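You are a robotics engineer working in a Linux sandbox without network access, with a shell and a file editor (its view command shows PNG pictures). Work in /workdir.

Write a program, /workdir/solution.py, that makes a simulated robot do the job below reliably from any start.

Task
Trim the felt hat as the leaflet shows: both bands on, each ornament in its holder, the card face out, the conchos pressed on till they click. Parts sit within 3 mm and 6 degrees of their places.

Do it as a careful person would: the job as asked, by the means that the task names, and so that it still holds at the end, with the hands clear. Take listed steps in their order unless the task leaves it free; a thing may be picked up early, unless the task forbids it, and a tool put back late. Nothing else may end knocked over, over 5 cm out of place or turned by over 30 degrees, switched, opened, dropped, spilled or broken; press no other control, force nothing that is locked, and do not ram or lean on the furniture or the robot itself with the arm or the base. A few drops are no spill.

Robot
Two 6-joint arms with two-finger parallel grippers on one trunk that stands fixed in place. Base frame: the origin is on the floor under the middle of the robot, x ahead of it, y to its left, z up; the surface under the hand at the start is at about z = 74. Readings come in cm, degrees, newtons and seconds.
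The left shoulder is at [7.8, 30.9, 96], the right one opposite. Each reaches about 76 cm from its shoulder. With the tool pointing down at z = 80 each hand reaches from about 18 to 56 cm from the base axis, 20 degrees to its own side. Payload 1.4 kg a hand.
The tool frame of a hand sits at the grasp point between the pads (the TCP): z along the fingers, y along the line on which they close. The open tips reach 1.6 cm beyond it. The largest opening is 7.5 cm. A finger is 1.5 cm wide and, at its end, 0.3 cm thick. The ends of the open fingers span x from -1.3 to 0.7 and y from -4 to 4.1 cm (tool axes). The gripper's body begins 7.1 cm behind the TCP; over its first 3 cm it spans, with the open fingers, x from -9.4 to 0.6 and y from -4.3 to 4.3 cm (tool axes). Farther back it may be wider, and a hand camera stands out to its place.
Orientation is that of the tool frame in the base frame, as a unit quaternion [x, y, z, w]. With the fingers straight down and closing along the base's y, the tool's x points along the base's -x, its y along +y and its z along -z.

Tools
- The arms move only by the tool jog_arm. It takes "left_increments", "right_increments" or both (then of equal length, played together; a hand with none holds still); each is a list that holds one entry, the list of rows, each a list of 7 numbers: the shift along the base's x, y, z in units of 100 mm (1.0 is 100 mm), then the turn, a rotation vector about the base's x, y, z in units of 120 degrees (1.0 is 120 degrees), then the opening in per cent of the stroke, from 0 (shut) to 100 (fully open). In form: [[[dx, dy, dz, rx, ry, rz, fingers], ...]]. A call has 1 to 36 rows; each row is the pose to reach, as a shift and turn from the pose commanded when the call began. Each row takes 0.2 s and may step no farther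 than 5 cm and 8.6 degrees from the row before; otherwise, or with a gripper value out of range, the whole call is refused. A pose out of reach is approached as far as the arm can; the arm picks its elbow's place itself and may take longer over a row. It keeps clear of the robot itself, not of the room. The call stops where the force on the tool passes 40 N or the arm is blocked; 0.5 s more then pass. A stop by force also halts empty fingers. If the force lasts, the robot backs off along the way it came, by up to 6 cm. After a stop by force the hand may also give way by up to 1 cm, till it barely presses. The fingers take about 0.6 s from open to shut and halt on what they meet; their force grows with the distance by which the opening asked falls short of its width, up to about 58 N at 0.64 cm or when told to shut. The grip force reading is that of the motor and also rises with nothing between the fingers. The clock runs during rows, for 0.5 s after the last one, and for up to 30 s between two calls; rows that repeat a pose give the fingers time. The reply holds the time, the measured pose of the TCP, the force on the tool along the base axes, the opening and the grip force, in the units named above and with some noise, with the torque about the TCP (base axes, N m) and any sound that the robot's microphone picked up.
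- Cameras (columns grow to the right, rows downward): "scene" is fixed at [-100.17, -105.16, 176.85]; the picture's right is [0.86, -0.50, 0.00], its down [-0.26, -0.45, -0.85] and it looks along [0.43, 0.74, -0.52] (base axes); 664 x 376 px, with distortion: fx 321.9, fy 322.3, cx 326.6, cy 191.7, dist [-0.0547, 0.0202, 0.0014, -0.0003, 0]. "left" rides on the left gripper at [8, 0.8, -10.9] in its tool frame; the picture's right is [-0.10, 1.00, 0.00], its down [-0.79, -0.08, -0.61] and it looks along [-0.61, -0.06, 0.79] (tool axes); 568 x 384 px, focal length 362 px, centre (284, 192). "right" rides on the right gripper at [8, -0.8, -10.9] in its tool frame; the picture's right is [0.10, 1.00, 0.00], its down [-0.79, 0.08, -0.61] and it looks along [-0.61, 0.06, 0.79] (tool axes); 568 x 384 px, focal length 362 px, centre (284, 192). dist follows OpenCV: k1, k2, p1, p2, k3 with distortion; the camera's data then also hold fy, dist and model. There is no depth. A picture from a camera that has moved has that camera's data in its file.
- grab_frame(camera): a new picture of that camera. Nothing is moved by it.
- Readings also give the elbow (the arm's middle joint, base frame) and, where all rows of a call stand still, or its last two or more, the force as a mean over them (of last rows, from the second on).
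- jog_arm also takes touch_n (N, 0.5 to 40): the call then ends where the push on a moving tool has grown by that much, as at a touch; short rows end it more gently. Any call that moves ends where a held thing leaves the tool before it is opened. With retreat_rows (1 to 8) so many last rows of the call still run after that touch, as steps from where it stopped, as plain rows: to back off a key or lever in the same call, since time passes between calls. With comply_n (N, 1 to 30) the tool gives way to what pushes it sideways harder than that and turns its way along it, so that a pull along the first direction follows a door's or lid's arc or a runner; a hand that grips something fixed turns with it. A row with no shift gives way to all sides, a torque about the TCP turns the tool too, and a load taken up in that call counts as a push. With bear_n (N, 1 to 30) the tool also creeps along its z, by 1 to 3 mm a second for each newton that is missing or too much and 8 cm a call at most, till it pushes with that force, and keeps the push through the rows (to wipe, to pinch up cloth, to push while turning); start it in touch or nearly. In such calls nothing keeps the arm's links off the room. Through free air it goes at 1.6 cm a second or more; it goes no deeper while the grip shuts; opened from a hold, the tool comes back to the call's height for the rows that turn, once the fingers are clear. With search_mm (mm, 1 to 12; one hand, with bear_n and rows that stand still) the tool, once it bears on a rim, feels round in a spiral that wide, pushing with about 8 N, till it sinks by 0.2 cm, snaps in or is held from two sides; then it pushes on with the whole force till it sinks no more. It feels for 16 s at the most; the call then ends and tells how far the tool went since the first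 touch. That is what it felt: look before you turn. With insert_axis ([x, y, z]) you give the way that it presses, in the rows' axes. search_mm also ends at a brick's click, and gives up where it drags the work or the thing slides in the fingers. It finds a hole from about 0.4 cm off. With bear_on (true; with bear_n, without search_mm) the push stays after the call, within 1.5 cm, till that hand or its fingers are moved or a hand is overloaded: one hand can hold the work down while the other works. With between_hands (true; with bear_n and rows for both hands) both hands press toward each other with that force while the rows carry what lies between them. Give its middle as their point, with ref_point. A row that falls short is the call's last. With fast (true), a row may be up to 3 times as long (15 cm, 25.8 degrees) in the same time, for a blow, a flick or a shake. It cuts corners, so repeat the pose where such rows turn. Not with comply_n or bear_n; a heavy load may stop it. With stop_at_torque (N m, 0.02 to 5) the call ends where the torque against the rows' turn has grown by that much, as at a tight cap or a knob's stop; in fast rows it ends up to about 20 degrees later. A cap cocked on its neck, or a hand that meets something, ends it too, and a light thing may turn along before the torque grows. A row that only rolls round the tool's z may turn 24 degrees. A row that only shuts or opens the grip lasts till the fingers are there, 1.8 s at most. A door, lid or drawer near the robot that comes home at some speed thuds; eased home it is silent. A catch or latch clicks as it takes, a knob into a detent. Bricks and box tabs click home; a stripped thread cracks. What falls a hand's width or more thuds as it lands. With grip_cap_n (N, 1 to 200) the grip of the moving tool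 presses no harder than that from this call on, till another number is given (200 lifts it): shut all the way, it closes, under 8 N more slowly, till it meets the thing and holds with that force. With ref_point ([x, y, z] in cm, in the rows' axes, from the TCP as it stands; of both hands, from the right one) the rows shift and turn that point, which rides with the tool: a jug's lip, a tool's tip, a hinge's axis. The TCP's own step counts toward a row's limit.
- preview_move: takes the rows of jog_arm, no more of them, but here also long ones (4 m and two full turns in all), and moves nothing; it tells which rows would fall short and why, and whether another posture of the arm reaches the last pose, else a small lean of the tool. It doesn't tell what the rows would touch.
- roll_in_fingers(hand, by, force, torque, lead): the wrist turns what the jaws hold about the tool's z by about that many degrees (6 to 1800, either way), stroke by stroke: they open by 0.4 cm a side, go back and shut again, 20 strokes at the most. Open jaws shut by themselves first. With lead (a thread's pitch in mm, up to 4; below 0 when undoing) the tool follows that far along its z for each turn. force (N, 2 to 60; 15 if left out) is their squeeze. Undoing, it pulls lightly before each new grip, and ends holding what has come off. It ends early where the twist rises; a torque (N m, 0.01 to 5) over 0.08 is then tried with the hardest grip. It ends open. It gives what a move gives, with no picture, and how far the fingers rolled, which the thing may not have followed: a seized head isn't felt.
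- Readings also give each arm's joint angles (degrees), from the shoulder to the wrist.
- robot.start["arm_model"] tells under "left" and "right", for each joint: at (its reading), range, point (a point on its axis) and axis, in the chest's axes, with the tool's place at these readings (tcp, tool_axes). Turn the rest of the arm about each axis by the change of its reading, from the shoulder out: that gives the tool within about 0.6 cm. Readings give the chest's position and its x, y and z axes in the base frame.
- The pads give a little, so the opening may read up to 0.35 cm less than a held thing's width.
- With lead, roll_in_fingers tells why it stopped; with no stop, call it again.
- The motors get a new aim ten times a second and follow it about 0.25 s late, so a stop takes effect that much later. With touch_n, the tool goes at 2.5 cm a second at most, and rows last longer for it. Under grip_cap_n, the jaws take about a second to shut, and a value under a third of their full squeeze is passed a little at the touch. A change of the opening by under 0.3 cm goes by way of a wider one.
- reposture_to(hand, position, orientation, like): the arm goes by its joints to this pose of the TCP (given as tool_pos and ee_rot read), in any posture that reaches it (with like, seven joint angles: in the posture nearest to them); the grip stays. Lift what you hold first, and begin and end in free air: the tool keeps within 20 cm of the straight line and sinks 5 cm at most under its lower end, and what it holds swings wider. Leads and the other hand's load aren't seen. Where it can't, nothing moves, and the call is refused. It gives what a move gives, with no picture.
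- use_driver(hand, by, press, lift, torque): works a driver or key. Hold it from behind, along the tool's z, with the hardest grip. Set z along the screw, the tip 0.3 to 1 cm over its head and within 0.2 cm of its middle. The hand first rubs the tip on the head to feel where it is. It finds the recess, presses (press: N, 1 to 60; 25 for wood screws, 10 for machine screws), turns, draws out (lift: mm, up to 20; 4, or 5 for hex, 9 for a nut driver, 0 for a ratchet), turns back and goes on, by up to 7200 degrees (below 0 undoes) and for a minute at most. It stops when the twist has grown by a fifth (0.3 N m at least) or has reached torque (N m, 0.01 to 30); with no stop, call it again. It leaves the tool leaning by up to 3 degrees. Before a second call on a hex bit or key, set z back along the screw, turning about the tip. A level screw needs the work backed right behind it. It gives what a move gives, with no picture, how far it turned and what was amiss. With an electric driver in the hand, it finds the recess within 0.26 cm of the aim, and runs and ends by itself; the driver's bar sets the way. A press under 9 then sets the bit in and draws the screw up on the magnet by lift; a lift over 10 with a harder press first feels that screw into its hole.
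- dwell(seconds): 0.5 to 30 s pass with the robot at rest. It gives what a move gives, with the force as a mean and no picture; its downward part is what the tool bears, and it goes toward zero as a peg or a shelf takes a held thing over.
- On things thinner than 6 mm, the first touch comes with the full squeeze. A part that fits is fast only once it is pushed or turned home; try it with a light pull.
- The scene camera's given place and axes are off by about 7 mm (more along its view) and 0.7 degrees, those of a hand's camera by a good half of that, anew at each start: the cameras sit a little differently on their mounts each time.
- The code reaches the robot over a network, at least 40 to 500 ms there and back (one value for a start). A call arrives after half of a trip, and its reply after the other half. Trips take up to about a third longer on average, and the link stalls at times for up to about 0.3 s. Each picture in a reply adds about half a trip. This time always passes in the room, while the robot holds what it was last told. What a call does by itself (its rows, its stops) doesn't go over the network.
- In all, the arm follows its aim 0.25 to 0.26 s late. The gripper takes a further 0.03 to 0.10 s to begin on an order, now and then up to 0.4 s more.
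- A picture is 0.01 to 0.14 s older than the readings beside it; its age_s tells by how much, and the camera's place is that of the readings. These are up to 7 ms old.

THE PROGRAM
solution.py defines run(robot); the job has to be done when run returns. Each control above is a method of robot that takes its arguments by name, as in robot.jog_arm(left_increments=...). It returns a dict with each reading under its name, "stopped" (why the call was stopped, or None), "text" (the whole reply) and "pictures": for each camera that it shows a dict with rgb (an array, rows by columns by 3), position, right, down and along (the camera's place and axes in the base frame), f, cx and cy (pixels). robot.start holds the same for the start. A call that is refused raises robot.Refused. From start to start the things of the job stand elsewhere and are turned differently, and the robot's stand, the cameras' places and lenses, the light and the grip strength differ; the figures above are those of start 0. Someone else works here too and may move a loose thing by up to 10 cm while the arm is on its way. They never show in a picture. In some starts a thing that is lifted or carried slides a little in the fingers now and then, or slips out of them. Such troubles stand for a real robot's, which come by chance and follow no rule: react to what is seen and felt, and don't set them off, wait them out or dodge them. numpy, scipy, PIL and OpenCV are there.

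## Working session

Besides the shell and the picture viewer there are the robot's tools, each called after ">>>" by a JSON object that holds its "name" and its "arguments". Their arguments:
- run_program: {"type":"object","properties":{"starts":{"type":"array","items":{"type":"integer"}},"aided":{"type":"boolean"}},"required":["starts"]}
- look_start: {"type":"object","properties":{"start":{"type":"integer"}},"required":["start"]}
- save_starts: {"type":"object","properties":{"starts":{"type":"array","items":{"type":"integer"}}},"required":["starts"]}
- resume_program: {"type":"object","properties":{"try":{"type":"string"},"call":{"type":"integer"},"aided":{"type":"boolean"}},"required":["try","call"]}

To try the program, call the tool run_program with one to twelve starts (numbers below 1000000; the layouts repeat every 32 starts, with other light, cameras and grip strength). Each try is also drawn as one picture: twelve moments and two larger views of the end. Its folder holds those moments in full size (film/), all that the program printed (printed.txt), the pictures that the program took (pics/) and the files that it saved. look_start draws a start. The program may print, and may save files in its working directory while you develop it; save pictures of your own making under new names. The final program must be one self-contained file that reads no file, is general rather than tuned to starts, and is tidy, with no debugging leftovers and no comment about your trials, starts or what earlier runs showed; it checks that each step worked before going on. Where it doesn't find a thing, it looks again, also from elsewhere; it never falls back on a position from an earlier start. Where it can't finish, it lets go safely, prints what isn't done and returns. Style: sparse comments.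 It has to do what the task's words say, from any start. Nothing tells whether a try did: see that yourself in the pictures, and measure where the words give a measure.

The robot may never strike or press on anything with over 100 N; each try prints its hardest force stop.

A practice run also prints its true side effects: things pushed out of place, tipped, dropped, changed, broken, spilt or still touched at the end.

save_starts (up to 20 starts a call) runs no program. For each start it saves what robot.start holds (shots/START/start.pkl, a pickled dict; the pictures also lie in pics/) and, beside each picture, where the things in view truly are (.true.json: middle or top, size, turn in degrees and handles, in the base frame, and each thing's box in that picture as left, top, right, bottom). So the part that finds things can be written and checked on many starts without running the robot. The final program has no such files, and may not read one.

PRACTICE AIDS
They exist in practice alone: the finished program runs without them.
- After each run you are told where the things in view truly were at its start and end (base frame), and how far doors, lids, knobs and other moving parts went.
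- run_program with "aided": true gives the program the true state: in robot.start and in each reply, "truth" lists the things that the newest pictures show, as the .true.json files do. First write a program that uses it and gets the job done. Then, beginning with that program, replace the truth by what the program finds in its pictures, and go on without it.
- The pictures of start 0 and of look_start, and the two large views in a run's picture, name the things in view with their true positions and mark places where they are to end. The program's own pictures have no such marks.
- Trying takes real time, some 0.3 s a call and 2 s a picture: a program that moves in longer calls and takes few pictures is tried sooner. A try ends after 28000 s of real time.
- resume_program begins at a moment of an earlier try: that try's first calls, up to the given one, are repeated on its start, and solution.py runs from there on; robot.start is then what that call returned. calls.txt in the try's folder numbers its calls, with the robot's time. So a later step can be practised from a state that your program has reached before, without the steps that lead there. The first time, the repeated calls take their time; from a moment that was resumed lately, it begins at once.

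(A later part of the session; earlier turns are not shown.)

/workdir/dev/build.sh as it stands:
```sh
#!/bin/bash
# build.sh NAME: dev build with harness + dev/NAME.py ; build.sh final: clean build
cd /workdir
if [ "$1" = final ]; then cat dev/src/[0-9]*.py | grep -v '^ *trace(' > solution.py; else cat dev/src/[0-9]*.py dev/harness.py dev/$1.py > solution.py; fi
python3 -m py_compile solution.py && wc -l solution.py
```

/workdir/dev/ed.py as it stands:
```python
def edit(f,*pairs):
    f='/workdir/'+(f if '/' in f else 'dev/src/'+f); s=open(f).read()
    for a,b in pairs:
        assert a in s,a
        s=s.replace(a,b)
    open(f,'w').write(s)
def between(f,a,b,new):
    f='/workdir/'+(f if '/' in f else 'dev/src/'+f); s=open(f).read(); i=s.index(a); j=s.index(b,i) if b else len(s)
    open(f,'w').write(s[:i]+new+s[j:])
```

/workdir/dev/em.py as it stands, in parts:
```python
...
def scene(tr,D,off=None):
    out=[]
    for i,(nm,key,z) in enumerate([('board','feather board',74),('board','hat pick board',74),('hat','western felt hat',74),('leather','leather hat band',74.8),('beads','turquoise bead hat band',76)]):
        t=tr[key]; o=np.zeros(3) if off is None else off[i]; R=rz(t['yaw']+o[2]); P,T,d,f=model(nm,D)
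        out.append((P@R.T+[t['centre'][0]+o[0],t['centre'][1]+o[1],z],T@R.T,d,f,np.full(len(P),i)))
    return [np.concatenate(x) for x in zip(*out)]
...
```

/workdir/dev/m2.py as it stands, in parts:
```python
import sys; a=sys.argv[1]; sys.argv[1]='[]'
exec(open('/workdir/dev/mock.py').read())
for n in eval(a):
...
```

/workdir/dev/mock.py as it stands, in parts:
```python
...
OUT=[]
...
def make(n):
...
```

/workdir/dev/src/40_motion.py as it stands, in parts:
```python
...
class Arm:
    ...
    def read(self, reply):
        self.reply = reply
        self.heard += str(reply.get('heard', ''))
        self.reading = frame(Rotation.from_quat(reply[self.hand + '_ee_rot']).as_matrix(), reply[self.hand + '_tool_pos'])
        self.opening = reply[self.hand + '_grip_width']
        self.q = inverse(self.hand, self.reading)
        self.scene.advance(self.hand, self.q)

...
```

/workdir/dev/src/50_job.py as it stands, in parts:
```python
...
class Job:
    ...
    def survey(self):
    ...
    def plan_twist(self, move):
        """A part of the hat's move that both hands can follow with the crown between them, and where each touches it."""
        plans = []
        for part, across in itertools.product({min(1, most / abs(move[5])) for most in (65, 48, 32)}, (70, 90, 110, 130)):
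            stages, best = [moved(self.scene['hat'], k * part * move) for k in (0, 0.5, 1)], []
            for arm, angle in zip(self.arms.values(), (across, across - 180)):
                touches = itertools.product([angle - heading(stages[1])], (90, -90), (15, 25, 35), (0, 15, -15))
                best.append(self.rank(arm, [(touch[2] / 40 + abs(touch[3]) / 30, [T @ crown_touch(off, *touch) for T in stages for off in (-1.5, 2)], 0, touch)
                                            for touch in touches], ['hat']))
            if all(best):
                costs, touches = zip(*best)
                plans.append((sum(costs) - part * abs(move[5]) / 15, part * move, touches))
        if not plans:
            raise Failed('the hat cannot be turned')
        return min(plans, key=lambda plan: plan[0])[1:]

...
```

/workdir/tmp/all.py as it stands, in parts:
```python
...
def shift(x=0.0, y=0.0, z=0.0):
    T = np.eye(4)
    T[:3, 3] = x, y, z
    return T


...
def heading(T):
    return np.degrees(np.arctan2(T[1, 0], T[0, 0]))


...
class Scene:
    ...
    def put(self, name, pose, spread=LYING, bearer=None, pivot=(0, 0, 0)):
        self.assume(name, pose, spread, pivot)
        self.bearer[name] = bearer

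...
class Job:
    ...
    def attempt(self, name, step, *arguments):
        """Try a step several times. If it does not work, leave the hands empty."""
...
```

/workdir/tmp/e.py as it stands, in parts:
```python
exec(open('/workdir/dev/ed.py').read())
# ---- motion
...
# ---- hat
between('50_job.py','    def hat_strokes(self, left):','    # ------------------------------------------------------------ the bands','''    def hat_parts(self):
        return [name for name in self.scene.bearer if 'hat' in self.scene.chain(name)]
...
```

```bash
cd /workdir; cat dev/mock.py; grep -n "def curl" -A4 dev/src/*.py; grep -n -i "stud" dev/src/20_models.py dev/src/25_shapes.py | cut -c1-220
```

```text
"""blind planning test: perfect arms, truth scene"""
exec(open('/workdir/dev/load.py').read())
import traceback
V=len(sys.argv)>2 and sys.argv[2]=='v'
OUT=[]
def trace(tag,*a):
    if 'not to be found' in str(a): return
    if tag=='FAILED':
        m='FAILED %s: %s'%(a[0],a[1])+(' @'+'>'.join('%s:%d'%(f.name,f.lineno) for f in traceback.extract_tb(a[1].__traceback__)[1:]) if V else '')
    elif tag=='plan' and a[0] in RACKS: m='%s %.1f'%(a[0],a[1])+('(y%.0f t%.0f z%.1f tw%d sp%d l%.0f)'%a[2:8] if V or a[1]>3 else '')
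    elif tag=='plan': m='%s %s %.1f'%(a[0][:4],a[1][0],min(a[-1]))
    elif tag=='fetch': m='c%s %s %.1f t%.0f'%(a[0][-1],a[2][0],a[1],a[3])
    elif tag=='relay': m='relay %.1f'%a[1]
    elif tag=='plan drag': m='DRAG c%s %s %.1f %s t%.0f'%(a[0][-1],a[1][0],min(a[2]),np.round(a[3][:2]),a[4])+str(a[5])
    elif tag=='twist': m='twist %.0f %s'%(a[0][5],np.round(a[1]).tolist())
    elif tag=='push hat': m='pushhat %s %s'%(a[0][0],np.round(a[1][:2]))
    else: return
    if m not in OUT or tag!='FAILED': OUT.append(m)
tru=tc=lambda *a: None
class Rob:
    Refused=Failed
    def __init__(s,start): s.start=start
CLOCK=[0]; DBG={}
_r=Arm.route
def route(self,goal,opening):
    DBG.clear(); e=self.joints_for(goal); DBG.update(hand=self.hand,q=self.q,e=e,p=self.tool[:3,3],g=goal[:3,3],room=None if e is None else self.clearance([self.q,e],opening,self.cargo())); return _r(self,goal,opening)
Arm.route=route
def play(self,poses,opening=None,**o):
    self.asked=self.asked if opening is None else opening; CLOCK[0]+=len(poses)*.2+.8
    self.opening=self.asked if self.asked>0 else W[0]; self.heard+='snap'
Arm.play=play
_f=Arm.follow
def follow(self,path,pace=1.,free=True,strain=0):
    _f(self,path,pace,False); self.q=np.array(path[-1]); self.scene.joints[self.hand]=self.q
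    assert slack(self.q)>-1,self.q
def drag(self,poses,push): self.follow([self.joints_for(T) for T in poses])
Arm.drag=drag; Arm.follow=follow; Arm.allows=lambda s,T,o=0: True
def look(self):
    CLOCK[0]+=1.5; self.seen={n:(50,50) for n in self.scene.bearer}; return self.seen
Arm.look=look; W=[0]
_t=Job.take
def take(self,arm,name,grasp,above,opening,width): W[0]=width; return _t(self,arm,name,grasp,above,opening,width)
class Tip:
    def __init__(s,*a): s.pixel=s.belief=np.zeros(2)
    def update(s,p): pass
    def score(s,p): return np.zeros(2)
Job.take=take; Scene.track=lambda *a:(50,50)
Job.find=lambda self,name,*a,**k: None; Job.inspect_concho=lambda *a:None; Job.find_studs=lambda s:None; Job.find_concho=lambda *a:(_ for _ in ()).throw(Hopeless('not to be found'))
LAY=pickle.load(open('/workdir/tmp/layouts.pkl','rb'))
def layout(n):
    tr,C=LAY[n%32]
    if TRUE['leaflet'] not in tr:
        a,b=tr[TRUE['feather board']]['centre'],tr[TRUE['pick board']]['centre']
        tr[TRUE['leaflet']]=dict(centre=[(a[0]+b[0])/2+35,(a[1]+b[1])/2,87],yaw=-90)
    return tr,C
def make(n):
    tr,C=layout(n); job=Job(Rob(pickle.load(open(f'/workdir/shots/{37 if n==5 else n}/start.pkl','rb')))); sc=job.scene
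    def survey():
        for m in ('hat','feather board','pick board','leather band','bead band'): sc.put(m,truepose(m,tr))
        if TRUE['leaflet'] in tr: sc.put('leaflet',truepose('leaflet',tr))
        for m,(b,x) in RACKS.items(): sc.put(m,shift(x,11.78,.8),LYING,b)
        for m,c in zip(CONCHOS,C):
            T=shift(*c['centre'][:2],c['foot_top_z'][0])
            if c['tilt']>5: T=job.concho_rests(np.array(c['centre'])+(0,0,20),np.array([0,0,-1.]))[-1]
            sc.put(m,T)
    job.survey=survey; return job
def advance(job,upto):
    """the scene as it is before a step, without moving"""
    sc=job.scene; job.survey(); sc.put('hat',flat(*sc['hat'][:3,3],-90) if abs(heading(sc['hat'])+90)>9 else sc['hat'])
    for m in ('leather band','bead band')+ORDER:
        if m==upto: break
        if m in CONCHOS: sc.put(m,shift(*STUDS[CONCHOS.index(m)],0.6),LYING,'hat')
        else: sc.put(m,SEATS[m][1],LYING,SEATS[m][0])
        job.done.append(m)
    for h,a in job.arms.items(): a.q=a.joints_for(REST[h]); sc.joints[h]=a.q
if __name__=='__main__':
  for n in eval(sys.argv[1]):
    job=make(n); CLOCK[0]=0; t0=time.time(); OUT.clear()
    try: job.trim()
    except Exception: print(traceback.format_exc()[-300:])
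    print(n,'clock %d cpu %d |'%(CLOCK[0],time.time()-t0),', '.join(OUT),flush=True)
dev/src/20_models.py:82:def curl(y):
dev/src/20_models.py-83-    y = np.minimum(np.abs(y) / 14.41, 1)
dev/src/20_models.py-84-    return 0.46 + 0.12 * y ** 2 + 1.15 * y ** 4 + 0.11 * y ** 8
dev/src/20_models.py-85-
dev/src/20_models.py-86-
dev/src/20_models.py:5:              hat=(205, 180, 130), binding=(180, 138, 95), stud=(130, 90, 15), rim=(150, 95, 70),
dev/src/20_models.py:16:STUDS = np.array([(12.92, -4.44), (13.83, 0), (12.92, 4.44)])
dev/src/20_models.py:91:    studs = [edge(*oval(0.56, 0.56, 0.56, 10, x, y), 'ground', 'ground') for x, y in STUDS]
dev/src/20_models.py:92:    return np.vstack([edge(P, T, 'hat', 'binding', weight=0.2), *studs,
```

```bash
cd /workdir; export OMP_NUM_THREADS=1; python3 - <<'E'
exec(open('dev/ed.py').read())
edit('50_job.py',
("(70, 90, 110, 130)):","range(50, 171, 20)):"),
("(90, -90), (15, 25, 35), (0, 15, -15))","(90, -90), (8, 15, 22), (0, 15, -15, 30))"),
("(touch[2] / 40 + abs(touch[3]) / 30,","(abs(touch[2] - 15) / 20 + abs(touch[3]) / 30,"),
("plans.append((sum(costs) - part * abs(move[5]) / 15,","plans.append((sum(costs) + slip - part * abs(move[5]) / 15,"),
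("                costs, touches = zip(*best)\n","                costs, touches = zip(*best)\n                slip = np.sign(move[5]) * np.sin(np.radians(2 * touches[0][0]))\n"),
('''with the crown between them, and where each touches it."""''','''with the crown between them, and where each touches it.

        The fingers slip least where the oval widens ahead of them.
        """'''))
E
cat > tmp/tw.py <<'E'
import sys; __name__='x'
exec(open('/workdir/dev/mock.py').read())
for n,d in [(0,(0,0)),(11,(0,0)),(20,(0,0)),(21,(0,0)),(20,(3,-2)),(0,(3,-3)),(11,(-4,0))]:
    job=make(n); OUT.clear(); t0=time.time(); job.survey(); job.scene.put('hat',shift(*d)@job.scene['hat'])
    print(n,d,job.scene['hat'][:2,3],heading(job.scene['hat']),job.attempt('hat',job.turn_hat),'%d'%(time.time()-t0),OUT,flush=True)
E
timeout 500 python3 tmp/tw.py
```

```text
0 (0, 0) [ 38.7 -17.4] 90.0 True 2 ['twist -48 [[44.0, -90.0, 22.0, 0.0], [-136.0, 90.0, 15.0, 0.0]]', 'twist -48 [[72.0, -90.0, 15.0, 15.0], [-108.0, 90.0, 15.0, 0.0]]', 'twist -65 [[148.0, -90.0, 15.0, 15.0], [-32.0, 90.0, 15.0, 0.0]]', 'twist -19 [[210.0, -90.0, 15.0, 0.0], [30.0, 90.0, 15.0, 0.0]]']
11 (0, 0) [34.9 -4.8] 5.0 True 1 ['twist -65 [[138.0, -90.0, 8.0, 0.0], [-42.0, 90.0, 15.0, 0.0]]', 'twist -30 [[205.0, -90.0, 8.0, 0.0], [25.0, 90.0, 15.0, 0.0]]']
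20 (0, 0) [ 43.2 -21.2] -4.0 True 0 ['twist -65 [[126.0, -90.0, 15.0, 30.0], [-54.0, 90.0, 15.0, 0.0]]', 'twist -21 [[210.0, -90.0, 15.0, 0.0], [30.0, 90.0, 15.0, 15.0]]']
21 (0, 0) [45.4 -8.4] 178.0 True 1 ['twist 48 [[288.0, -90.0, 15.0, 0.0], [108.0, 90.0, 15.0, 30.0]]', 'twist 44 [[182.0, -90.0, 15.0, 30.0], [2.0, 90.0, 15.0, 0.0]]']
20 (3, -2) [ 46.2 -23.2] -4.0 True 1 ['twist -32 [[110.0, -90.0, 22.0, 30.0], [-70.0, 90.0, 15.0, 0.0]]', 'twist -48 [[170.0, -90.0, 22.0, 30.0], [-10.0, 90.0, 8.0, 15.0]]']
0 (3, -3) [ 41.7 -20.4] 90.0 True 1 ['twist -65 [[32.0, -90.0, 15.0, 30.0], [-148.0, 90.0, 15.0, 0.0]]', 'twist -65 [[98.0, -90.0, 15.0, 30.0], [-82.0, 90.0, 15.0, 0.0]]', 'twist -50 [[175.0, -90.0, 15.0, 15.0], [-5.0, 90.0, 8.0, 0.0]]']
11 (-4, 0) [30.9 -4.8] 5.0 True 1 ['twist -65 [[138.0, -90.0, 8.0, 0.0], [-42.0, 90.0, 8.0, 0.0]]', 'twist -30 [[185.0, -90.0, 8.0, 0.0], [5.0, 90.0, 15.0, 0.0]]']
```

```bash
cd /workdir; dev/build.sh hat
```

```text
2295 solution.py
```

>>> {"name": "run_program", "arguments": {"starts": [244,245], "aided": true}}

```text
start 244: the program ran to its end; ended at 290 s after 130 calls; force stops 0; side effects: none; picture: runs/039_start244/film.png
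truly, at the start (base frame, cm): western felt hat middle [43.2, -21.2, 79.6], turned -4.0 degrees; leather hat band middle [38.8, 12.6, 76.2], turned -90.0 degrees; turquoise bead hat band middle [38.0, -51.0, 76.0], turned -90.0 degrees; barred pheasant feather middle [54.1, 15.8, 82.6], turned -90.0 degrees; teal feather middle [54.4, 4.2, 82.0], turned -90.0 degrees; dried button flower middle [54.2, 10.0, 80.3], turned -90.0 degrees; heart hat pick middle [54.5, -48.0, 78.5], turned -90.0 degrees; small playing card middle [54.2, -42.3, 77.8], turned -90.0 degrees; silver concho middle [35.7, 26.8, 74.5], turned -116.0 degrees; silver concho middle [62.4, -1.4, 74.5], turned -73.0 degrees; silver concho middle [50.4, -2.5, 74.5], turned -4.0 degrees; hat pick board middle [42.5, -51.0, 75.5], turned -90.0 degrees; feather board middle [42.5, 13.0, 75.9], turned -90.0 degrees
truly, at the end (base frame, cm): western felt hat middle [42.9, -20.8, 79.6], turned -86.0 degrees; leather hat band middle [38.8, 12.6, 76.2], turned -90.0 degrees; turquoise bead hat band middle [38.0, -51.0, 76.0], turned -90.0 degrees; barred pheasant feather middle [54.1, 15.8, 82.6], turned -90.0 degrees; teal feather middle [54.4, 4.2, 82.0], turned -90.0 degrees; heart hat pick middle [54.5, -48.0, 78.5], turned -90.0 degrees; daisy hat pick middle [54.5, -53.7, 78.6], turned -90.0 degrees; small playing card middle [54.2, -42.3, 77.8], turned -90.0 degrees; silver concho middle [62.4, -1.4, 74.5], turned -73.0 degrees; hat pick board middle [42.5, -51.0, 75.5], turned -90.0 degrees
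True 284

start 245: the program ran to its end; ended at 267 s after 125 calls; force stops 0; side effects: none; picture: runs/039_start245/film.png
truly, at the start (base frame, cm): western felt hat middle [45.4, -8.4, 79.6], turned 178.0 degrees; leather hat band middle [37.2, 22.0, 76.2], turned -90.0 degrees; turquoise bead hat band middle [38.4, -38.3, 76.0], turned -93.0 degrees; barred pheasant feather middle [52.6, 25.2, 82.6], turned -90.0 degrees; teal feather middle [52.9, 13.6, 82.0], turned -90.0 degrees; red feather middle [52.6, 31.0, 81.4], turned -90.0 degrees; dried button flower middle [52.7, 19.4, 80.3], turned -90.0 degrees; star hat pick middle [54.3, -47.8, 78.7], turned -93.0 degrees; heart hat pick middle [55.0, -36.3, 78.5], turned -93.0 degrees; daisy hat pick middle [54.6, -42.0, 78.6], turned -93.0 degrees; silver concho middle [52.1, 39.4, 74.5], turned -144.0 degrees; hat pick board middle [42.9, -38.6, 75.5], turned -93.0 degrees; feather board middle [41.0, 22.4, 75.9], turned -90.0 degrees
truly, at the end (base frame, cm): western felt hat middle [45.2, -8.1, 79.6], turned -90.0 degrees; leather hat band middle [37.2, 22.0, 76.2], turned -90.0 degrees; turquoise bead hat band middle [38.4, -38.3, 76.0], turned -93.0 degrees; barred pheasant feather middle [52.6, 25.2, 82.6], turned -90.0 degrees; teal feather middle [52.9, 13.6, 82.0], turned -90.0 degrees; red feather middle [52.6, 31.0, 81.4], turned -90.0 degrees; dried button flower middle [52.7, 19.4, 80.3], turned -90.0 degrees; star hat pick middle [54.3, -47.8, 78.7], turned -93.0 degrees; heart hat pick middle [55.0, -36.3, 78.5], turned -93.0 degrees; daisy hat pick middle [54.6, -42.0, 78.6], turned -93.0 degrees; small playing card middle [55.1, -30.6, 77.8], turned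 -93.0 degrees; hat pick board middle [42.9, -38.6, 75.5], turned -93.0 degrees; feather board middle [41.0, 22.4, 75.9], turned -90.0 degrees
True 260
```

```bash
cd /workdir; grep -hE "twist|found hat|CALL" runs/039_start*/trace.txt | cut -c1-200; cat dev/src/55_ornament.py
```

```text
[26 96s] found hat [ 43.07 -21.44  74.  ] -3.99 | ((43.20 -21.20 79.60) -4.00 0 (74.00 85.20))
[33 116s] twist [  0.   0.   0.  -0.   0. -65.] ((126.46 -90 22 30) (-53.54 90 15 0))
[84 204s] found hat [ 42.63 -20.95  74.  ] -61.65 | ((42.60 -20.70 79.60) -62.00 0 (74.00 85.20))
[86 209s] twist [  0.68  -0.49   0.    -0.    -0.   -28.45] ((205.78 -90 15 0) (25.78 90 15 15))
[126 279s] found hat [ 42.94 -21.11  74.  ] -85.79 | ((42.90 -20.80 79.60) -86.00 0 (74.00 85.20))
[25 93s] found hat [45.44 -8.17 74.  ] 178.28 | ((45.40 -8.40 79.60) 178.00 0 (74.00 85.20))
[30 112s] twist [ 0.  0.  0.  0. -0. 48.] ((288.50 -90 15 0) (108.50 90 15 30))
[74 183s] found hat [45.28 -7.79 74.  ] -130.91 | ((45.20 -7.80 79.60) -134.00 0 (74.00 85.20))
[78 190s] twist [ 0.32 -0.71 -0.    0.   -0.   43.77] ((181.89 -90 15 30) (1.89 90 15 0))
[121 255s] found hat [45.32 -8.05 74.  ] -89.58 | ((45.20 -8.10 79.60) -90.00 0 (74.00 85.20))

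    # ------------------------------------------------------------ the card, the picks, the feathers and the flower

    def ornament_grasps(self, name):
        """Grasps as (cost, tool pose, way out): on the faces, or from any side round the flower's ball."""
        kind = KINDS[name]
        if name == 'flower':
            poses = [(abs(pitch) / 40 + abs(roll) / 15, aim((0, 0, 10), yaw, pitch) @ turn('x', roll) @ shift(z=-0.5))
                     for yaw in range(0, 181, 30) for pitch in (-10, 0, 8, 16) for roll in (0, 12, -12, 24, -24)]
            return [(cost, grasp, -2.3 * grasp[:3, 2]) for cost, grasp in poses]
        best, downs = 28 * (name == 'card'), (1.5, 3.5, 5.5, 6.6) if name in FEATHERS else (0.8,)
        return [(abs(pitch - best) / 40 + k / 3, aim((0, 0, kind.length - down), yaw, pitch), (down + 1.8) * UP)
                for k, down in enumerate(downs) for yaw in (0, 180) for pitch in range(-20, 41, 5)]

    def plan_ornament(self, arm, name):
        """A grasp with which the camera sees both the foot and its holder.

        A round stem may be spun in its rack by the closing fingers; it may also go in twisted, and be turned afterwards.
        A feather may lean outward, to leave the inner finger more room.
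        """
        scene, seat, options = self.scene, self.seat(name), []
        spins, twists = ((0, 25, -25), (0, 20, -20, 40, -40, 60, -60)) if name in TUBES else ((0,), (0,))
        tangent = np.cross(UP, unit(-inv(SEATS[name][1])[:3, 3] * (1, 1, 0)))
        leans = [screw(np.r_[0, 0, 0, angle * tangent]) for angle in ((0, 4) if name in FEATHERS else (0,))]
        for (cost, grasp, out), spin, lean in itertools.product(self.ornament_grasps(name), spins, leans):
            eye, rack = grasp @ MOUNT[arm.hand], scene[name] @ turn('z', spin)
            slant = np.degrees(np.arccos(unit(eye[:3, 3])[2]))
            cost += (max(0, 19 - slant) / 4 + max(0, slant - 30) / 8 + abs(spin) / 12 + tilt_of(lean) / 5) * (name in TUBES)
            taking = [*(raised(arm, rack, grasp, z) for z in (0, 1.5, 3, 4.5)), arm.eased(rack @ shift(*out) @ grasp)]
            leaving = [seat @ lean @ grasp, arm.eased(seat @ lean @ shift(*out) @ grasp)]
            if arm.picture.project(inv(eye)[:3, 3])[1] < 22 or min(slack(arm.joints_for(T)) for T in taking + leaving) < 2:
                continue
            for twist in twists:
                there = seat @ lean @ turn('z', twist)
                mouth = carry(seat, (0, 0, 2.6 if name in TUBES else 1.6))
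                if scene.clear_line(carry(there, eye[:3, 3] + 2.5 * UP), mouth, list(SEATS), 0.3):
                    poses = [*taking, *(there @ shift(z=z) @ grasp for z in (0, 2.5, 5.2)), *leaving]
                    options.append((cost + abs(twist) / 30, poses, 2 * KINDS[name].depth + 0.7, (grasp, out, twist, lean, spin)))
        return self.rank(arm, options, [name])

    def sight_ornament(self, arm, name, bearer, pose, spread):
        """Whether an ornament stands at this place, as seen from the front or else from the sides."""
        scene, kind = self.scene, KINDS[name]
        for side in (0, 35, -35):
            scene.put(name, pose, spread, bearer, 2 * UP)
            yaws = heading(scene[bearer]) + 90 + side + np.array([0, 20, -20, 40, -40])
            seen = arm.view(carry(scene[name], 0.6 * kind.length * UP), yaws, 54, 23, [name])
            trace('sight', name, seen, self.misfit(name))
            if seen and seen[name][0]:
                return True
            if seen and seen[bearer][1] > 15 and not seen[bearer][0] and bearer not in self.vouched:
                raise Moved(bearer)
        return False

    def lift_ornament(self, arm, name):
        scene, (board, x) = self.scene, RACKS[name]
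        stuck = scene.bearer[name] == 'leather band' and name == 'card'
        if not (stuck and self.sight_ornament(arm, name, 'leather band', SEATS[name][1] @ shift(z=0.7), (0.7, 0.1, 0.5, 3, 20, 3))):
            taken = scene.bearer[name] != board
            if not self.sight_ornament(arm, name, board, shift(x, 11.78, 0.8), (0.1, 0.1, 0.02, 2.5, 2.5, 4)) and taken:
                scene.forget(name)
                raise Hopeless(f'the {name} has fallen')
        plan = self.plan_ornament(arm, name)
        if not plan:
            raise Hopeless(f'the {arm.hand} hand cannot bring the {name} to its holder')
        (grasp, self.out, self.twist, self.lean, spin), width = plan[1], 2 * KINDS[name].depth
        trace('plan', name, plan[0], heading(grasp), tilt_of(grasp @ DOWN), grasp[2, 3], self.twist, spin, tilt_of(self.lean))
        off = self.take(arm, name, turn('z', spin) @ grasp, carry(turn('z', spin), self.out), 4.2 if name in FEATHERS else width + 2.2 + abs(spin) / 30, width)
        rack = scene.bearer[name]
        aside = scene[rack][:3, :3] @ (-0.25 * scene.value[name][0, 3], -4.5, 0)
        spread = (0.1, 0.1, 0.1, 2, 2, 2.5) if width > 1 else (0.12, 0.04, 0.1, 0.7, 2, 0.6)
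        slip = screw(off * ((1, 0, 1, 0, 1, 1) if width > 1 else (1, 0, 1, 0, 1, 0)))
        held = slip @ inv(grasp), spread, arm.hand, grasp[:3, 3]
        scene.put(name, *held)
        self.draw_out(arm, name, rack)
        arm.withdraw(aside + 0.7 * UP, 0.6)
        arm.look()
        if name == 'card':
            scene.track(name, arm.picture)
        else:
            self.tip = Tip(scene, name, arm.picture, *held)
            trace('tip', name, self.tip.pixel, self.tip.score(arm.picture).ravel()[self.tip.belief.argmax()])

    def draw_out(self, arm, name, rack):
        """Stand a gripped ornament upright and lift it in steps. A stem that jams takes the light rack along; then lower it again."""
        scene, marks = self.scene, arm.seen[rack][0]
        stand = flat(*carry(scene[name], UP) - UP, heading(scene[name]))

        def reach(z):
            if path := arm.straight(arm.tool, raised(arm, stand, inv(scene.value[name]), z)):
                arm.follow(path, 0.5, z > 3)
            trace('draw', name, z, gap(scene[name], stand), arm.q[2], tru(rack))
            return abs(scene[name][2, 3] - stand[2, 3] - z) < 0.7

        risen = [reach(z) for z in (0.4, 1.4, 2.4, 3.4, 4.4)][-1] or reach(4.4)
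        found, expected = arm.look()[rack]
        trace('drawn', name, risen, marks, found, expected)
        if (not risen or min(marks, expected) > 14 and not found) and all(reach(z) for z in (3.2, 2.2, 1.2, 0.2)):
            self.let_go(arm)
            raise Failed(f'the {name} does not come out of its rack')
        if scene[name][2, 3] < stand[2, 3] + 3.7:
            reach(4.6)

    def fit_ornament(self, name):
        scene, arm = self.scene, self.use(SIDES[RACKS[name][0]])
        if not arm.load:
            self.lift_ornament(arm, name)
        (self.pocket if name == 'card' else self.thread)(arm, name)
        trace('release', name, self.misfit(name))
        arm.set_fingers(arm.grip + 0.9)
        scene.put(name, SEATS[name][1] @ self.lean, LYING, 'leather band')
        arm.withdraw(scene[name][:3, :3] @ (self.out + 1.2 * unit(self.out)))
        if not self.sight_ornament(arm, name, 'leather band', SEATS[name][1], (0.12, 0.12, 0.15, 3, 3, 4)) or tilt_of(scene[name]) > 11:
            raise Failed(f'the {name} is not seated')

    def sight_line(self, arm):
        """The way from the held thing's foot to the camera, for each cm of height, in the thing's frame."""
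        eye = (inv(self.scene.value[arm.load]) @ MOUNT[arm.hand])[:3, 3]
        return eye / eye[2]

    def thread(self, arm, name):
        """Lead a stem along the line of sight into its tube. If it lands on the rim, learn the rim's height and try again."""
        scene, mouth, fault = self.scene, 2.55, 0

        def tip():
            return carry(inv(self.seat(name)) @ scene[name], fault * self.sight_line(arm)) - mouth * UP

        def astray():
            return np.linalg.norm(tip()[:2]) > 0.45

        def goal(z, peck=(0, 0), twist=self.twist):
            held, stance = scene.value[name] @ shift(*fault * self.sight_line(arm)), self.lean @ turn('z', twist)
            slope = carry(stance, self.sight_line(arm)) * (1, 1, 0)
            aside = peck[0] * unit(slope) + peck[1] * np.cross(unit(slope), UP) + slope * min(z, 1) * (z > -0.3)
            return self.seat(name) @ shift(*aside + (0, 0, mouth + z)) @ stance @ inv(held), held[:3, 3]

        def sink(depth, peck=(0, 0)):
            """Push down in steps for as long as the stem follows."""
            stalls = 0
            while (before := tip()[2]) > depth and stalls < 2 and not (before > -0.5 and astray()):
                arm.nudge(*goal(max(min(before, 0) - 0.6 - 0.3 * stalls, 0.05 - mouth), peck), free=False)
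                stalls += tip()[2] > before - 0.15
            return tip()[2] <= depth

        outward = scene['leather band'][:3, :3] @ unit(SEATS[name][1][:3, 3] * (1, 1, 0))
        for k, peck in enumerate(((0, 0), (0, 0), (0.15, 0), (-0.1, 0), (0, 0), (0, 0.13), (0, -0.13), (0.28, 0), (-0.25, 0))):
            if k % 4 == 0:
                for move, z, distance in ((arm.slide if k else arm.travel, 2.6, 1.6), (arm.slide, 1.4, 1.2)):
                    move(shift(*distance * outward) @ goal(z)[0])
                    self.recheck(arm)
                    self.tip.update(arm.picture)
                    trace('tip', name, self.tip.pixel, self.tip.score(arm.picture).ravel()[self.tip.belief.argmax()])
                arm.slide(goal(1.0)[0])
            arm.settle(*goal(0.55, peck), 0.12, 3)
            self.recheck(arm)
            arm.settle(*goal(0.35, peck), 0.07, 3)
            arm.nudge(*goal(-0.2, peck), free=False)
            entered = sink(-0.85, np.multiply(peck, 0.5))
            trace('peck', name, peck, fault, tip())
            if entered:
                self.recheck(arm)
                trace('in', name, tip())
                if not astray() and (sink(0.4 - mouth) or tip()[2] < 0.75 - mouth):
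                    break
            elif tip()[2] < 0.6:
                fault = np.clip(fault - 0.6 * tip()[2], -0.5, 0.8)
            arm.withdraw(max(0.7 - tip()[2], 0.5) * UP)
        else:
            raise Failed(f'the {name} does not go into its holder')
        if self.twist:
            for twist in np.linspace(self.twist, 0, abs(self.twist) // 10 + 1)[1:]:
                arm.follow([arm.joints_for(goal(0.25 - mouth, twist=twist)[0])], free=False)
            self.recheck(arm)
            arm.nudge(*goal(0.15 - mouth, twist=0), free=False)

    def pocket(self, arm, name):
        """Dip one corner of the card into the pocket, slide it to the end wall, and right the card as it sinks."""
        scene, mouth, back_wall = self.scene, 1.54, 0.65
        side = np.sign(self.sight_line(arm)[0])

        def corners():
            """The near and the far corner, from the place where the end wall meets the mouth."""
            P = carry(inv(self.seat(name)) @ scene[name], [(-1.9 * side, 0, 0), (1.9 * side, 0, 0)])
            return P * (side, 1, 1) + (1.99, 0, -mouth)

        def goal(x, y, z, tilt=12):
            corner = scene.value[name] @ shift(-1.9 * side)
            return self.seat(name) @ shift(side * (x - 1.99), y, mouth + z) @ turn('y', -side * tilt) @ inv(corner), corner[:3, 3]

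        def correct(axis, by):
            """A touch tells what the picture cannot: how far off the card is along the line of sight."""
            way = self.sight_line(arm) + (1.9 * side / 12, 0, 0)
            scene.value[name] = scene.value[name] @ shift(*way * np.clip(by / abs(way[axis]), -0.45, 0.45))

        arm.travel(goal(1.2, -0.5, 2.4)[0])
        self.recheck(arm)
        if name in self.troubles:
            self.refit(arm)
        arm.settle(*goal(0.8, -0.5, 1.1), 0.15, 3)
        self.recheck(arm)
        for back in (0.1, 0.15, 0, 0.28, 0.1, -0.1, 0.2):
            arm.settle(*goal(0.8, -0.35, 0.4), 0.12, 3)
            self.recheck(arm)
            arm.settle(*goal(0.7, back, 0.25), 0.07, 3)
            for z in (-0.3, -0.65, -0.9):
                if corners()[0, 2] > -0.42:
                    arm.nudge(*goal(0.6, back, z), free=False)
            trace('dip', name, corners())
            if corners()[0, 2] < -0.3:
                for x in (0.05, -0.35):
                    arm.nudge(*goal(x, 0, -0.45, 9), free=False)
                    self.recheck(arm)
                    trace('slid', name, corners())
                    if corners()[0, 0] > x + 0.25:
                        break
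                correct(0, -0.7 * corners()[0, 0])
                for z, tilt in ((-0.8, 7), (-1.05, 4), (-1.35, 0)):
                    if corners()[1, 2] > -0.55:
                        arm.nudge(*goal(0, 0, z, tilt), free=False)
                        trace('sink', name, corners())
                if corners()[1, 2] < -0.5:
                    break
            else:
                correct(2, 0.8 * (back_wall * (corners()[0, 2] > 0.15) - corners()[0, 2]))
            arm.nudge(*goal(0.4, 0, 0.45), free=False)
        else:
            raise Failed('the card does not go into its pocket')
        self.recheck(arm)
        for _ in range(3):
            if corners()[:, 2].max() > 0.35 - mouth:
                arm.nudge(*goal(0.09, 0, 0.05 - mouth, 0), free=False)
        if corners()[:, 2].max() > 0.7 - mouth:
            raise Failed('the card sticks in its pocket')
        for _ in range(3):
            # The seated card is a handle by which to turn the band square on the hat.
            askew = heading(scene.value['leather band'])
            if abs(askew) > 1.5:
                T, point = goal(0.09, 0, 0.2 - mouth, 0)
                arm.nudge(scene['hat'] @ turn('z', -askew - 0.5 * np.sign(askew)) @ inv(scene['hat']) @ T, point, False)
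                for band in ('leather band', 'bead band'):
                    scene.doubt(band, (0.03, 0.03, 0, 0, 0, 0.5 * abs(askew)))
                self.recheck(arm)
                trace('square', askew, heading(scene.value['leather band']), tru('leather band'), tru('hat'))
```

```bash
cd /workdir; cp -r dev/src dev/src_039; cat dev/src/60_concho.py
```

```text
    # ------------------------------------------------------------ the conchos

    def concho_rests(self, eye, ray):
        """The poses in which a concho could rest with its stone on this ray: flat, or leaning on a board's rim."""
        def stone(z):
            return eye + ray * (TABLE + z - eye[2]) / ray[2]

        rests = [shift(*stone(1.0)[:2], TABLE)]
        for board in (self.scene[name] for name in BOARDS):
            local = carry(inv(board), stone(1.35))[:2]
            outside = np.abs(local) - (12.5, 15)
            if outside.max() < 0.6:
                rests = [shift(*stone(1.86)[:2], TABLE + 0.86)]
            if -0.3 < outside.max() < 2.2:
                away = heading(board) + np.degrees(np.arctan2(*(np.sign(local) * (outside == outside.max()))[::-1]))
                rests.append(flat(*stone(1.4), away) @ turn('y', 25) @ shift(z=-1))
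        return rests

    def concho_sightings(self, picture):
        """The poses in which a picture may show a concho that is not known yet."""
        scene = self.scene
        scene.advance(picture.hand, picture.q)
        camera = scene.camera(picture.hand)
        for u, radius in picture.turquoise_spots():
            ray = carry(camera, np.r_[(u - picture.centre) / picture.focal, 1]) - camera[:3, 3]
            depth = (TABLE + 1.3 - camera[2, 3]) / min(ray[2], -0.1)
            point = camera[:3, 3] + depth * ray
            if 0.25 < radius * depth / picture.focal < 0.75 and scene.clear_line(camera[:3, 3], point + UP):
                yield from (pose for pose in self.concho_rests(camera[:3, 3], ray)
                            if all(np.linalg.norm((scene[name] - pose)[:2, 3]) > 2.2 for name in CONCHOS if name in scene))

    def spot_conchos(self, picture):
        scene = self.scene
        for pose in self.concho_sightings(picture):
            for name in [name for name in CONCHOS if name not in scene][:1]:
                trial = scene.copy()
                trial.put(name, pose, (0.25, 0.25, 0.1, 1, 4, 0.01) if tilt_of(pose) > 5 else (0.25, 0.25, 0.03, 0.2, 0.2, 0.01))
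                found = trial.track(name, picture)[0]
                trace('spot', pose[:3, 3], tilt_of(pose), found)
                if found >= KINDS[name].enough:
                    scene.adopt(trial)

    def find_concho(self, name):
        """Look over the table till all conchos are known. The one that is wanted has to be among them."""
        for hand, *view in SWEEP:
            if all(other in self.scene for other in CONCHOS):
                break
            self.spot_conchos(self.glance(self.use(hand), *view))
        if name not in self.scene:
            raise Failed('a concho is not to be found')

    def inspect_concho(self, name, again=True):
        """Look at a concho from close by and from two sides, and settle how it rests. It may have been shifted."""
        scene, pictures, tracked, trials = self.scene, [], [], []
        point = carry(scene[name], UP)
        arm = self.use('left' if point[1] > 0 else 'right')
        scene.doubt(name, (0.5, 0.5, 0, 0, 0, 0))
        for side in np.array([1, -1]) * (35 + 15 * self.misses):
            if seen := arm.view(point, arm.bearing(point) + side * np.array([1, 0.5, 1.7, 0, 2.3, 3]), 32 - 4 * self.misses, 19, [name]):
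                tracked += [(len(pictures), scene[name])] * (seen[name][0] > 20)
                pictures.append(arm.picture)
        scene.forget(name)
        if not pictures:
            return self.find_concho(name)
        sightings = [(k, pose) for k, picture in enumerate(pictures) for pose in self.concho_sightings(picture)
                     if np.linalg.norm(pose[:2, 3] - point[:2]) < 14]
        for k, pose in sightings or tracked:
            trial = scene.copy()
            trial.put(name, pose, (0.25, 0.25, 0.12, 1.5, 5, 0.01) if tilt_of(pose) > 5 else (0.25, 0.25, 0.03, 0.2, 0.2, 0.01))
            trials.append((sum(trial.track(name, picture)[0] for picture in pictures[k:] + pictures[:k]), trial))
        found, trial = max(trials, key=lambda trial: trial[0], default=(0, None))
        trace('inspect', name, [(count, round(tilt_of(trial[name]))) for count, trial in trials], trial and trial[name][:3, 3], tc(point))
        if found < KINDS[name].enough:
            raise Failed('a concho is not where it was')
        scene.adopt(trial)
        if again and np.linalg.norm(scene[name][:2, 3] - point[:2]) > 3:
            self.inspect_concho(name, False)

    def rim_grasp(self, arm, name, place, pitch, opening):
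        """The best grasp with this pitch round a concho at a place: (cost, grasp) or None."""
        grasps = [tip_grasp((0, 0, 0.2), yaw, pitch) for yaw in range(0, 360, 15)]
        options = [(abs(pitch) / 25, [place @ shift(z=z) @ grasp for z in (0, 4.2)], opening, grasp) for grasp in grasps]
        return self.rank(arm, options, [name], 0.55)

    def plan_carry(self, arm, name, start, end, steepest=20):
        """The cheapest way (cost, grasp at the start) to carry a concho between two places, or None."""
        plans = []
        for pitch in (0, 10, -10, 20, -20, 30, -30, 38):
            if abs(pitch) > steepest or (plans and abs(pitch) / 12.5 > min(plan[0] for plan in plans)):
                break
            taking = self.rim_grasp(arm, name, start, pitch, 3.9)
            leaving = taking and self.rim_grasp(arm, name, end, pitch, 3.3)
            if leaving:
                plans.append((taking[0] + leaving[0], taking[1]))
        return min(plans, key=lambda plan: plan[0], default=None)

    def relay_places(self, name):
        """Flat free places, those that suit both arms first."""
        P = np.array([(x, y, z) for x in range(26, 56, 2) for y in range(-20, 28, 2) for z in (TABLE, TABLE + 0.86)])
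        rings = np.r_[oval(1.8, 1.8, -0.1, 8)[0], oval(3, 3, 1.6, 12)[0], oval(2.6, 2.6, 0.6, 12)[0]]
        d = self.scene.distance(P[:, None] + rings, [name])
        P = P[(d[:, :8] < 0).all(1) & (d[:, 8:] > 0.5).all(1)]
        far = np.max([np.linalg.norm((P - BASE[hand])[:, :2], axis=1) for hand in HANDS], 0)
        cost = np.maximum(far, 44) - 1.5 * np.minimum(self.scene.distance(P + 8 * UP, [name], 7), 7)
        return [shift(*p) for p in P[np.argsort(cost)][:60:3]]

    def lift_concho(self, arm, name, grasp):
        off = self.take(arm, name, grasp, 2.2 * UP, 4.2, 2.3)
        self.scene.put(name, screw(off * (1, 0, 1, 0, 1, 0)) @ inv(grasp), (0.1, 0.1, 0.1, 1.5, 1.5, 0.01), arm.hand)
        arm.withdraw(3 * UP)
        arm.look()
        self.refit(arm)

    def held_plan(self, arm, name, place):
        """The best turn in which a held concho can be brought to a place: (cost, yaw) or None."""
        options = [(0, [place @ flat(0, 0, z, yaw) @ inv(self.scene.value[name]) for z in (0, 3.2)], 3.3, yaw) for yaw in range(0, 360, 10)]
        return self.rank(arm, options, [name], 0.55)

    def plan_fetch(self, name, start, dearest):
        """A way (cost, grasp, hand) to take up a concho from this place and set it down near the hat, or None."""
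        for hand in sorted(HANDS, key=lambda hand: np.linalg.norm(start[:3, 3] - BASE[hand])):
            arm = self.arms[hand]
            if (lift := self.plan_carry(arm, name, start, start, 40)) and lift[0] < 2 * dearest:
                plans = [plan for place in self.relay_places(name)[:12:3] if (plan := self.plan_carry(arm, name, start, place, 40))]
                if plans:
                    return *min(plans, key=lambda plan: plan[0]), hand

    def push_ways(self, name):
        """Straight ways over the free table, each with how far it ends from a place where a concho can be grasped."""
        start, ways = self.scene[name][:3, 3] * (1, 1, 0) + TABLE * UP, []
        for length, angle in itertools.product((3.5, 5.5, 8, 11, 14), np.radians(range(0, 360, 15))):
            way = length * np.array([np.cos(angle), np.sin(angle), 0])
            if self.scene.distance(np.linspace(start + 2 * unit(way), start + way, 10)[:, None] + oval(1.5, 1.5, 0.7, 10)[0], [name]).min() > 0.3:
                ways.append(way)
        ends = (start + way for way in ways)
        near = (end for end in ends if end[0] > 20.5 and min(np.linalg.norm((end - base)[:2]) for base in BASE.values()) < 61)
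        good = list(itertools.islice((end for end in near if self.plan_fetch(name, shift(*end), 4)), 8))
        return [(min(np.linalg.norm(start + way - end) for end in good), way) for way in ways if good]

    def push_concho(self, name):
        """Push a concho that no hand can grasp along the table, with the flat of the shut fingers. They may rise as they go."""
        scene, plans = self.scene, []

        def stroke(way, side, pitch, leans, count):
            """Tool poses from just behind the concho to the way's end, with the concho's place as their origin."""
            for part in np.linspace(0, 1, count):
                lean = np.interp(part, (0, 1), leans)
                R = turn('z', np.degrees(np.arctan2(way[1], way[0]))) @ turn('y', lean) @ aim((0, 0, 0), side, pitch)
                behind = 1.45 + 0.5 * np.tan(np.radians(max(lean, 0))) + 0.7 * (1 - part)
                yield shift(*part * way - behind * unit(way) + 0.25 * UP) @ R @ shift(-0.05, 0, -1.42)

        def there(T, height=0):
            return shift(*scene[name][:2, 3], TABLE + height) @ T

        ways = [(left, way) for left, way in self.push_ways(name) if left < 5]
        for hand, arm in self.arms.items():
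            options = []
            for (left, way), side, pitch, lean in itertools.product(ways, (90, -90), (0, 15, -15, 28, -28), (-25, 0, 15, 26, 35, 42, 48, 54, 59)):
                if slack(arm.joints_for(there(next(stroke(way, side, pitch, (lean, lean), 1))))) > 2:
                    for leans in ((lean, lean), (lean, 0.75 * lean), (lean, 0.45 * lean)):
                        poses = list(stroke(way, side, pitch, leans, 3))
                        cost = left + np.linalg.norm(way) / 8 + abs(lean) / 40 + abs(pitch) / 15
                        options.append((cost, [there(poses[0], 2), *map(there, poses)], 0, (way, side, pitch, leans)))
            if plan := self.rank(arm, options, [name], 0.6):
                plans.append((*plan, hand))
        if not plans:
            raise Hopeless('a concho is out of reach')
        cost, plan, hand = min(plans, key=lambda plan: plan[0])
        trace('plan drag', name, hand, [cost], plan[0], plan[3][0], plan[1:])
        arm, poses = self.use(hand), list(stroke(*plan, 8))
        arm.travel(there(poses[0], 2), 0)
        for height in (2, 1.2, 0):
            arm.settle(there(poses[0], height), TIPS, 0.15, 3)
            seen = arm.look()
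            trace('over', name, seen, scene[name][:3, 3], carry(arm.tool, 1.42 * UP), tc(scene[name][:3, 3]))
            if seen[name][1] > 15 and not seen[name][0] and height == 2:
                raise Moved(name)
        path = [arm.joints_for(there(T)) for T in poses]
        arm.follow(list(itertools.takewhile(lambda q: slack(q) > 0, path)), 0.2)
        scene.put(name, shift(*scene[name][:2, 3] + plan[0][:2], TABLE))
        arm.withdraw(3 * UP - 0.5 * unit(plan[0]))
        self.inspect_concho(name)

    def take_concho(self, name, stud):
        """Take up a concho: with the right hand if that can carry it straight to its stud."""
        scene = self.scene
        if name not in scene:
            self.find_concho(name)
        self.inspect_concho(name)
        for _ in range(5):
            direct = tilt_of(scene[name]) < 5 and self.plan_carry(self.arms['right'], name, scene[name], stud)
            plan = (*direct, 'right') if direct and direct[0] < 4 else self.plan_fetch(name, scene[name], 8)
            if plan:
                trace('fetch', name, plan[0], plan[2], tilt_of(plan[1] @ DOWN))
                return self.lift_concho(self.use(plan[2]), name, plan[1])
            self.push_concho(name)
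        raise Failed('a concho is out of reach')

    def relay(self, arm, name, stud):
        """Set the held concho down where the right hand can take it to its stud."""
        scene, plans = self.scene, []
        for place in self.relay_places(name):
            first = self.held_plan(arm, name, place)
            second = first and self.plan_carry(self.arms['right'], name, place, stud)
            if second:
                plans.append((first[0] + second[0], place, first[1]))
            if len(plans) > 3 or (plans and plans[-1][0] < 1):
                break
        if not plans:
            raise Failed('there is no place to set a concho down')
        cost, place, yaw = min(plans, key=lambda plan: plan[0])
        trace('relay', name, cost, arm.hand, place[:3, 3])
        arm.travel(place @ flat(0, 0, 2.5, yaw) @ inv(scene.value[name]))
        arm.look()
        self.refit(arm)
        arm.slide(place @ flat(0, 0, -0.1, yaw) @ inv(scene.value[name]), pace=0.3, free=False)
        arm.set_fingers(3.4)
        scene.put(name, shift(*scene[name][:2, 3], place[2, 3]), (0.3, 0.3, 0.03, 0.2, 0.2, 0.01))
        arm.withdraw(4 * UP)
        if not arm.look()[name][0]:
            self.inspect_concho(name)

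    def press_concho(self, arm, name, stud):
        scene = self.scene
        plan = self.held_plan(arm, name, scene['hat'] @ stud)
        if not plan:
            raise Failed('the stud is out of reach')

        def goal(z, aside=(0, 0)):
            return scene['hat'] @ stud @ flat(*aside, z, plan[1]) @ inv(scene.value[name]), scene.value[name][:3, 3]

        def astray(aside):
            x, y, z = (inv(scene['hat'] @ stud) @ scene[name])[:3, 3]
            return z > 0.3 and np.hypot(x - aside[0], y - aside[1]) > 0.16

        arm.travel(goal(3.2)[0])
        self.recheck(arm)
        self.refit(arm)
        arm.settle(*goal(1.8), 0.15, 3)
        self.recheck(arm)
        self.refit(arm)
        arm.heard = ''
        for aside in [(0, 0)] * 4 + [(0.15, 0), (-0.15, 0), (0, 0.15), (0, -0.15)]:
            arm.settle(*goal(1, aside), 0.1, 3)
            self.recheck(arm)
            self.refit(arm)
            arm.settle(*goal(0.8, aside), 0.06, 4)
            for z in np.arange(0.15, -3, -0.5):
                arm.nudge(*goal(z, aside), free=False)
                trace('press', z, carry(inv(scene['hat'] @ stud), scene[name][:3, 3]), arm.reply[arm.hand + '_wrist_force'], arm.heard, tc(scene[name][:3, 3], 'hat'))
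                if arm.heard or astray(aside) or arm.reply[arm.hand + '_wrist_force'][2] > 20:
                    break
            if 'snap' in arm.heard or 'click' in arm.heard:
                break
            arm.nudge(*goal(1, aside), free=False)
        else:
            raise Failed('a concho does not click on')
        arm.nudge(*goal(0), free=False)
        arm.set_fingers(3.3)
        scene.put(name, stud @ turn('z', plan[1]), (0.05, 0.05, 0.05, 0.5, 0.5, 0.01), 'hat')
        arm.withdraw(4 * UP)
        arm.look()
        trace('check', name, arm.seen, tc(scene[name][:3, 3], 'hat'))

    def fit_concho(self, name):
        """A concho that is held steeply, or that would not click, is first set down and taken anew."""
        scene, right = self.scene, self.arms['right']
        stud, stale = shift(*STUDS[CONCHOS.index(name)], 0.6), self.holder(name)
        if not stale:
            self.take_concho(name, scene['hat'] @ stud)
        if stale or not right.load or tilt_of(inv(scene.value[name]) @ DOWN) > 24 or not self.held_plan(right, name, scene['hat'] @ stud):
            self.relay(self.use(self.holder(name).hand), name, scene['hat'] @ stud)
            plan = self.plan_carry(self.use('right'), name, scene[name], scene['hat'] @ stud)
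            if not plan:
                raise Failed('a concho is out of reach')
            self.lift_concho(right, name, plan[1])
        self.press_concho(right, name, stud)
```

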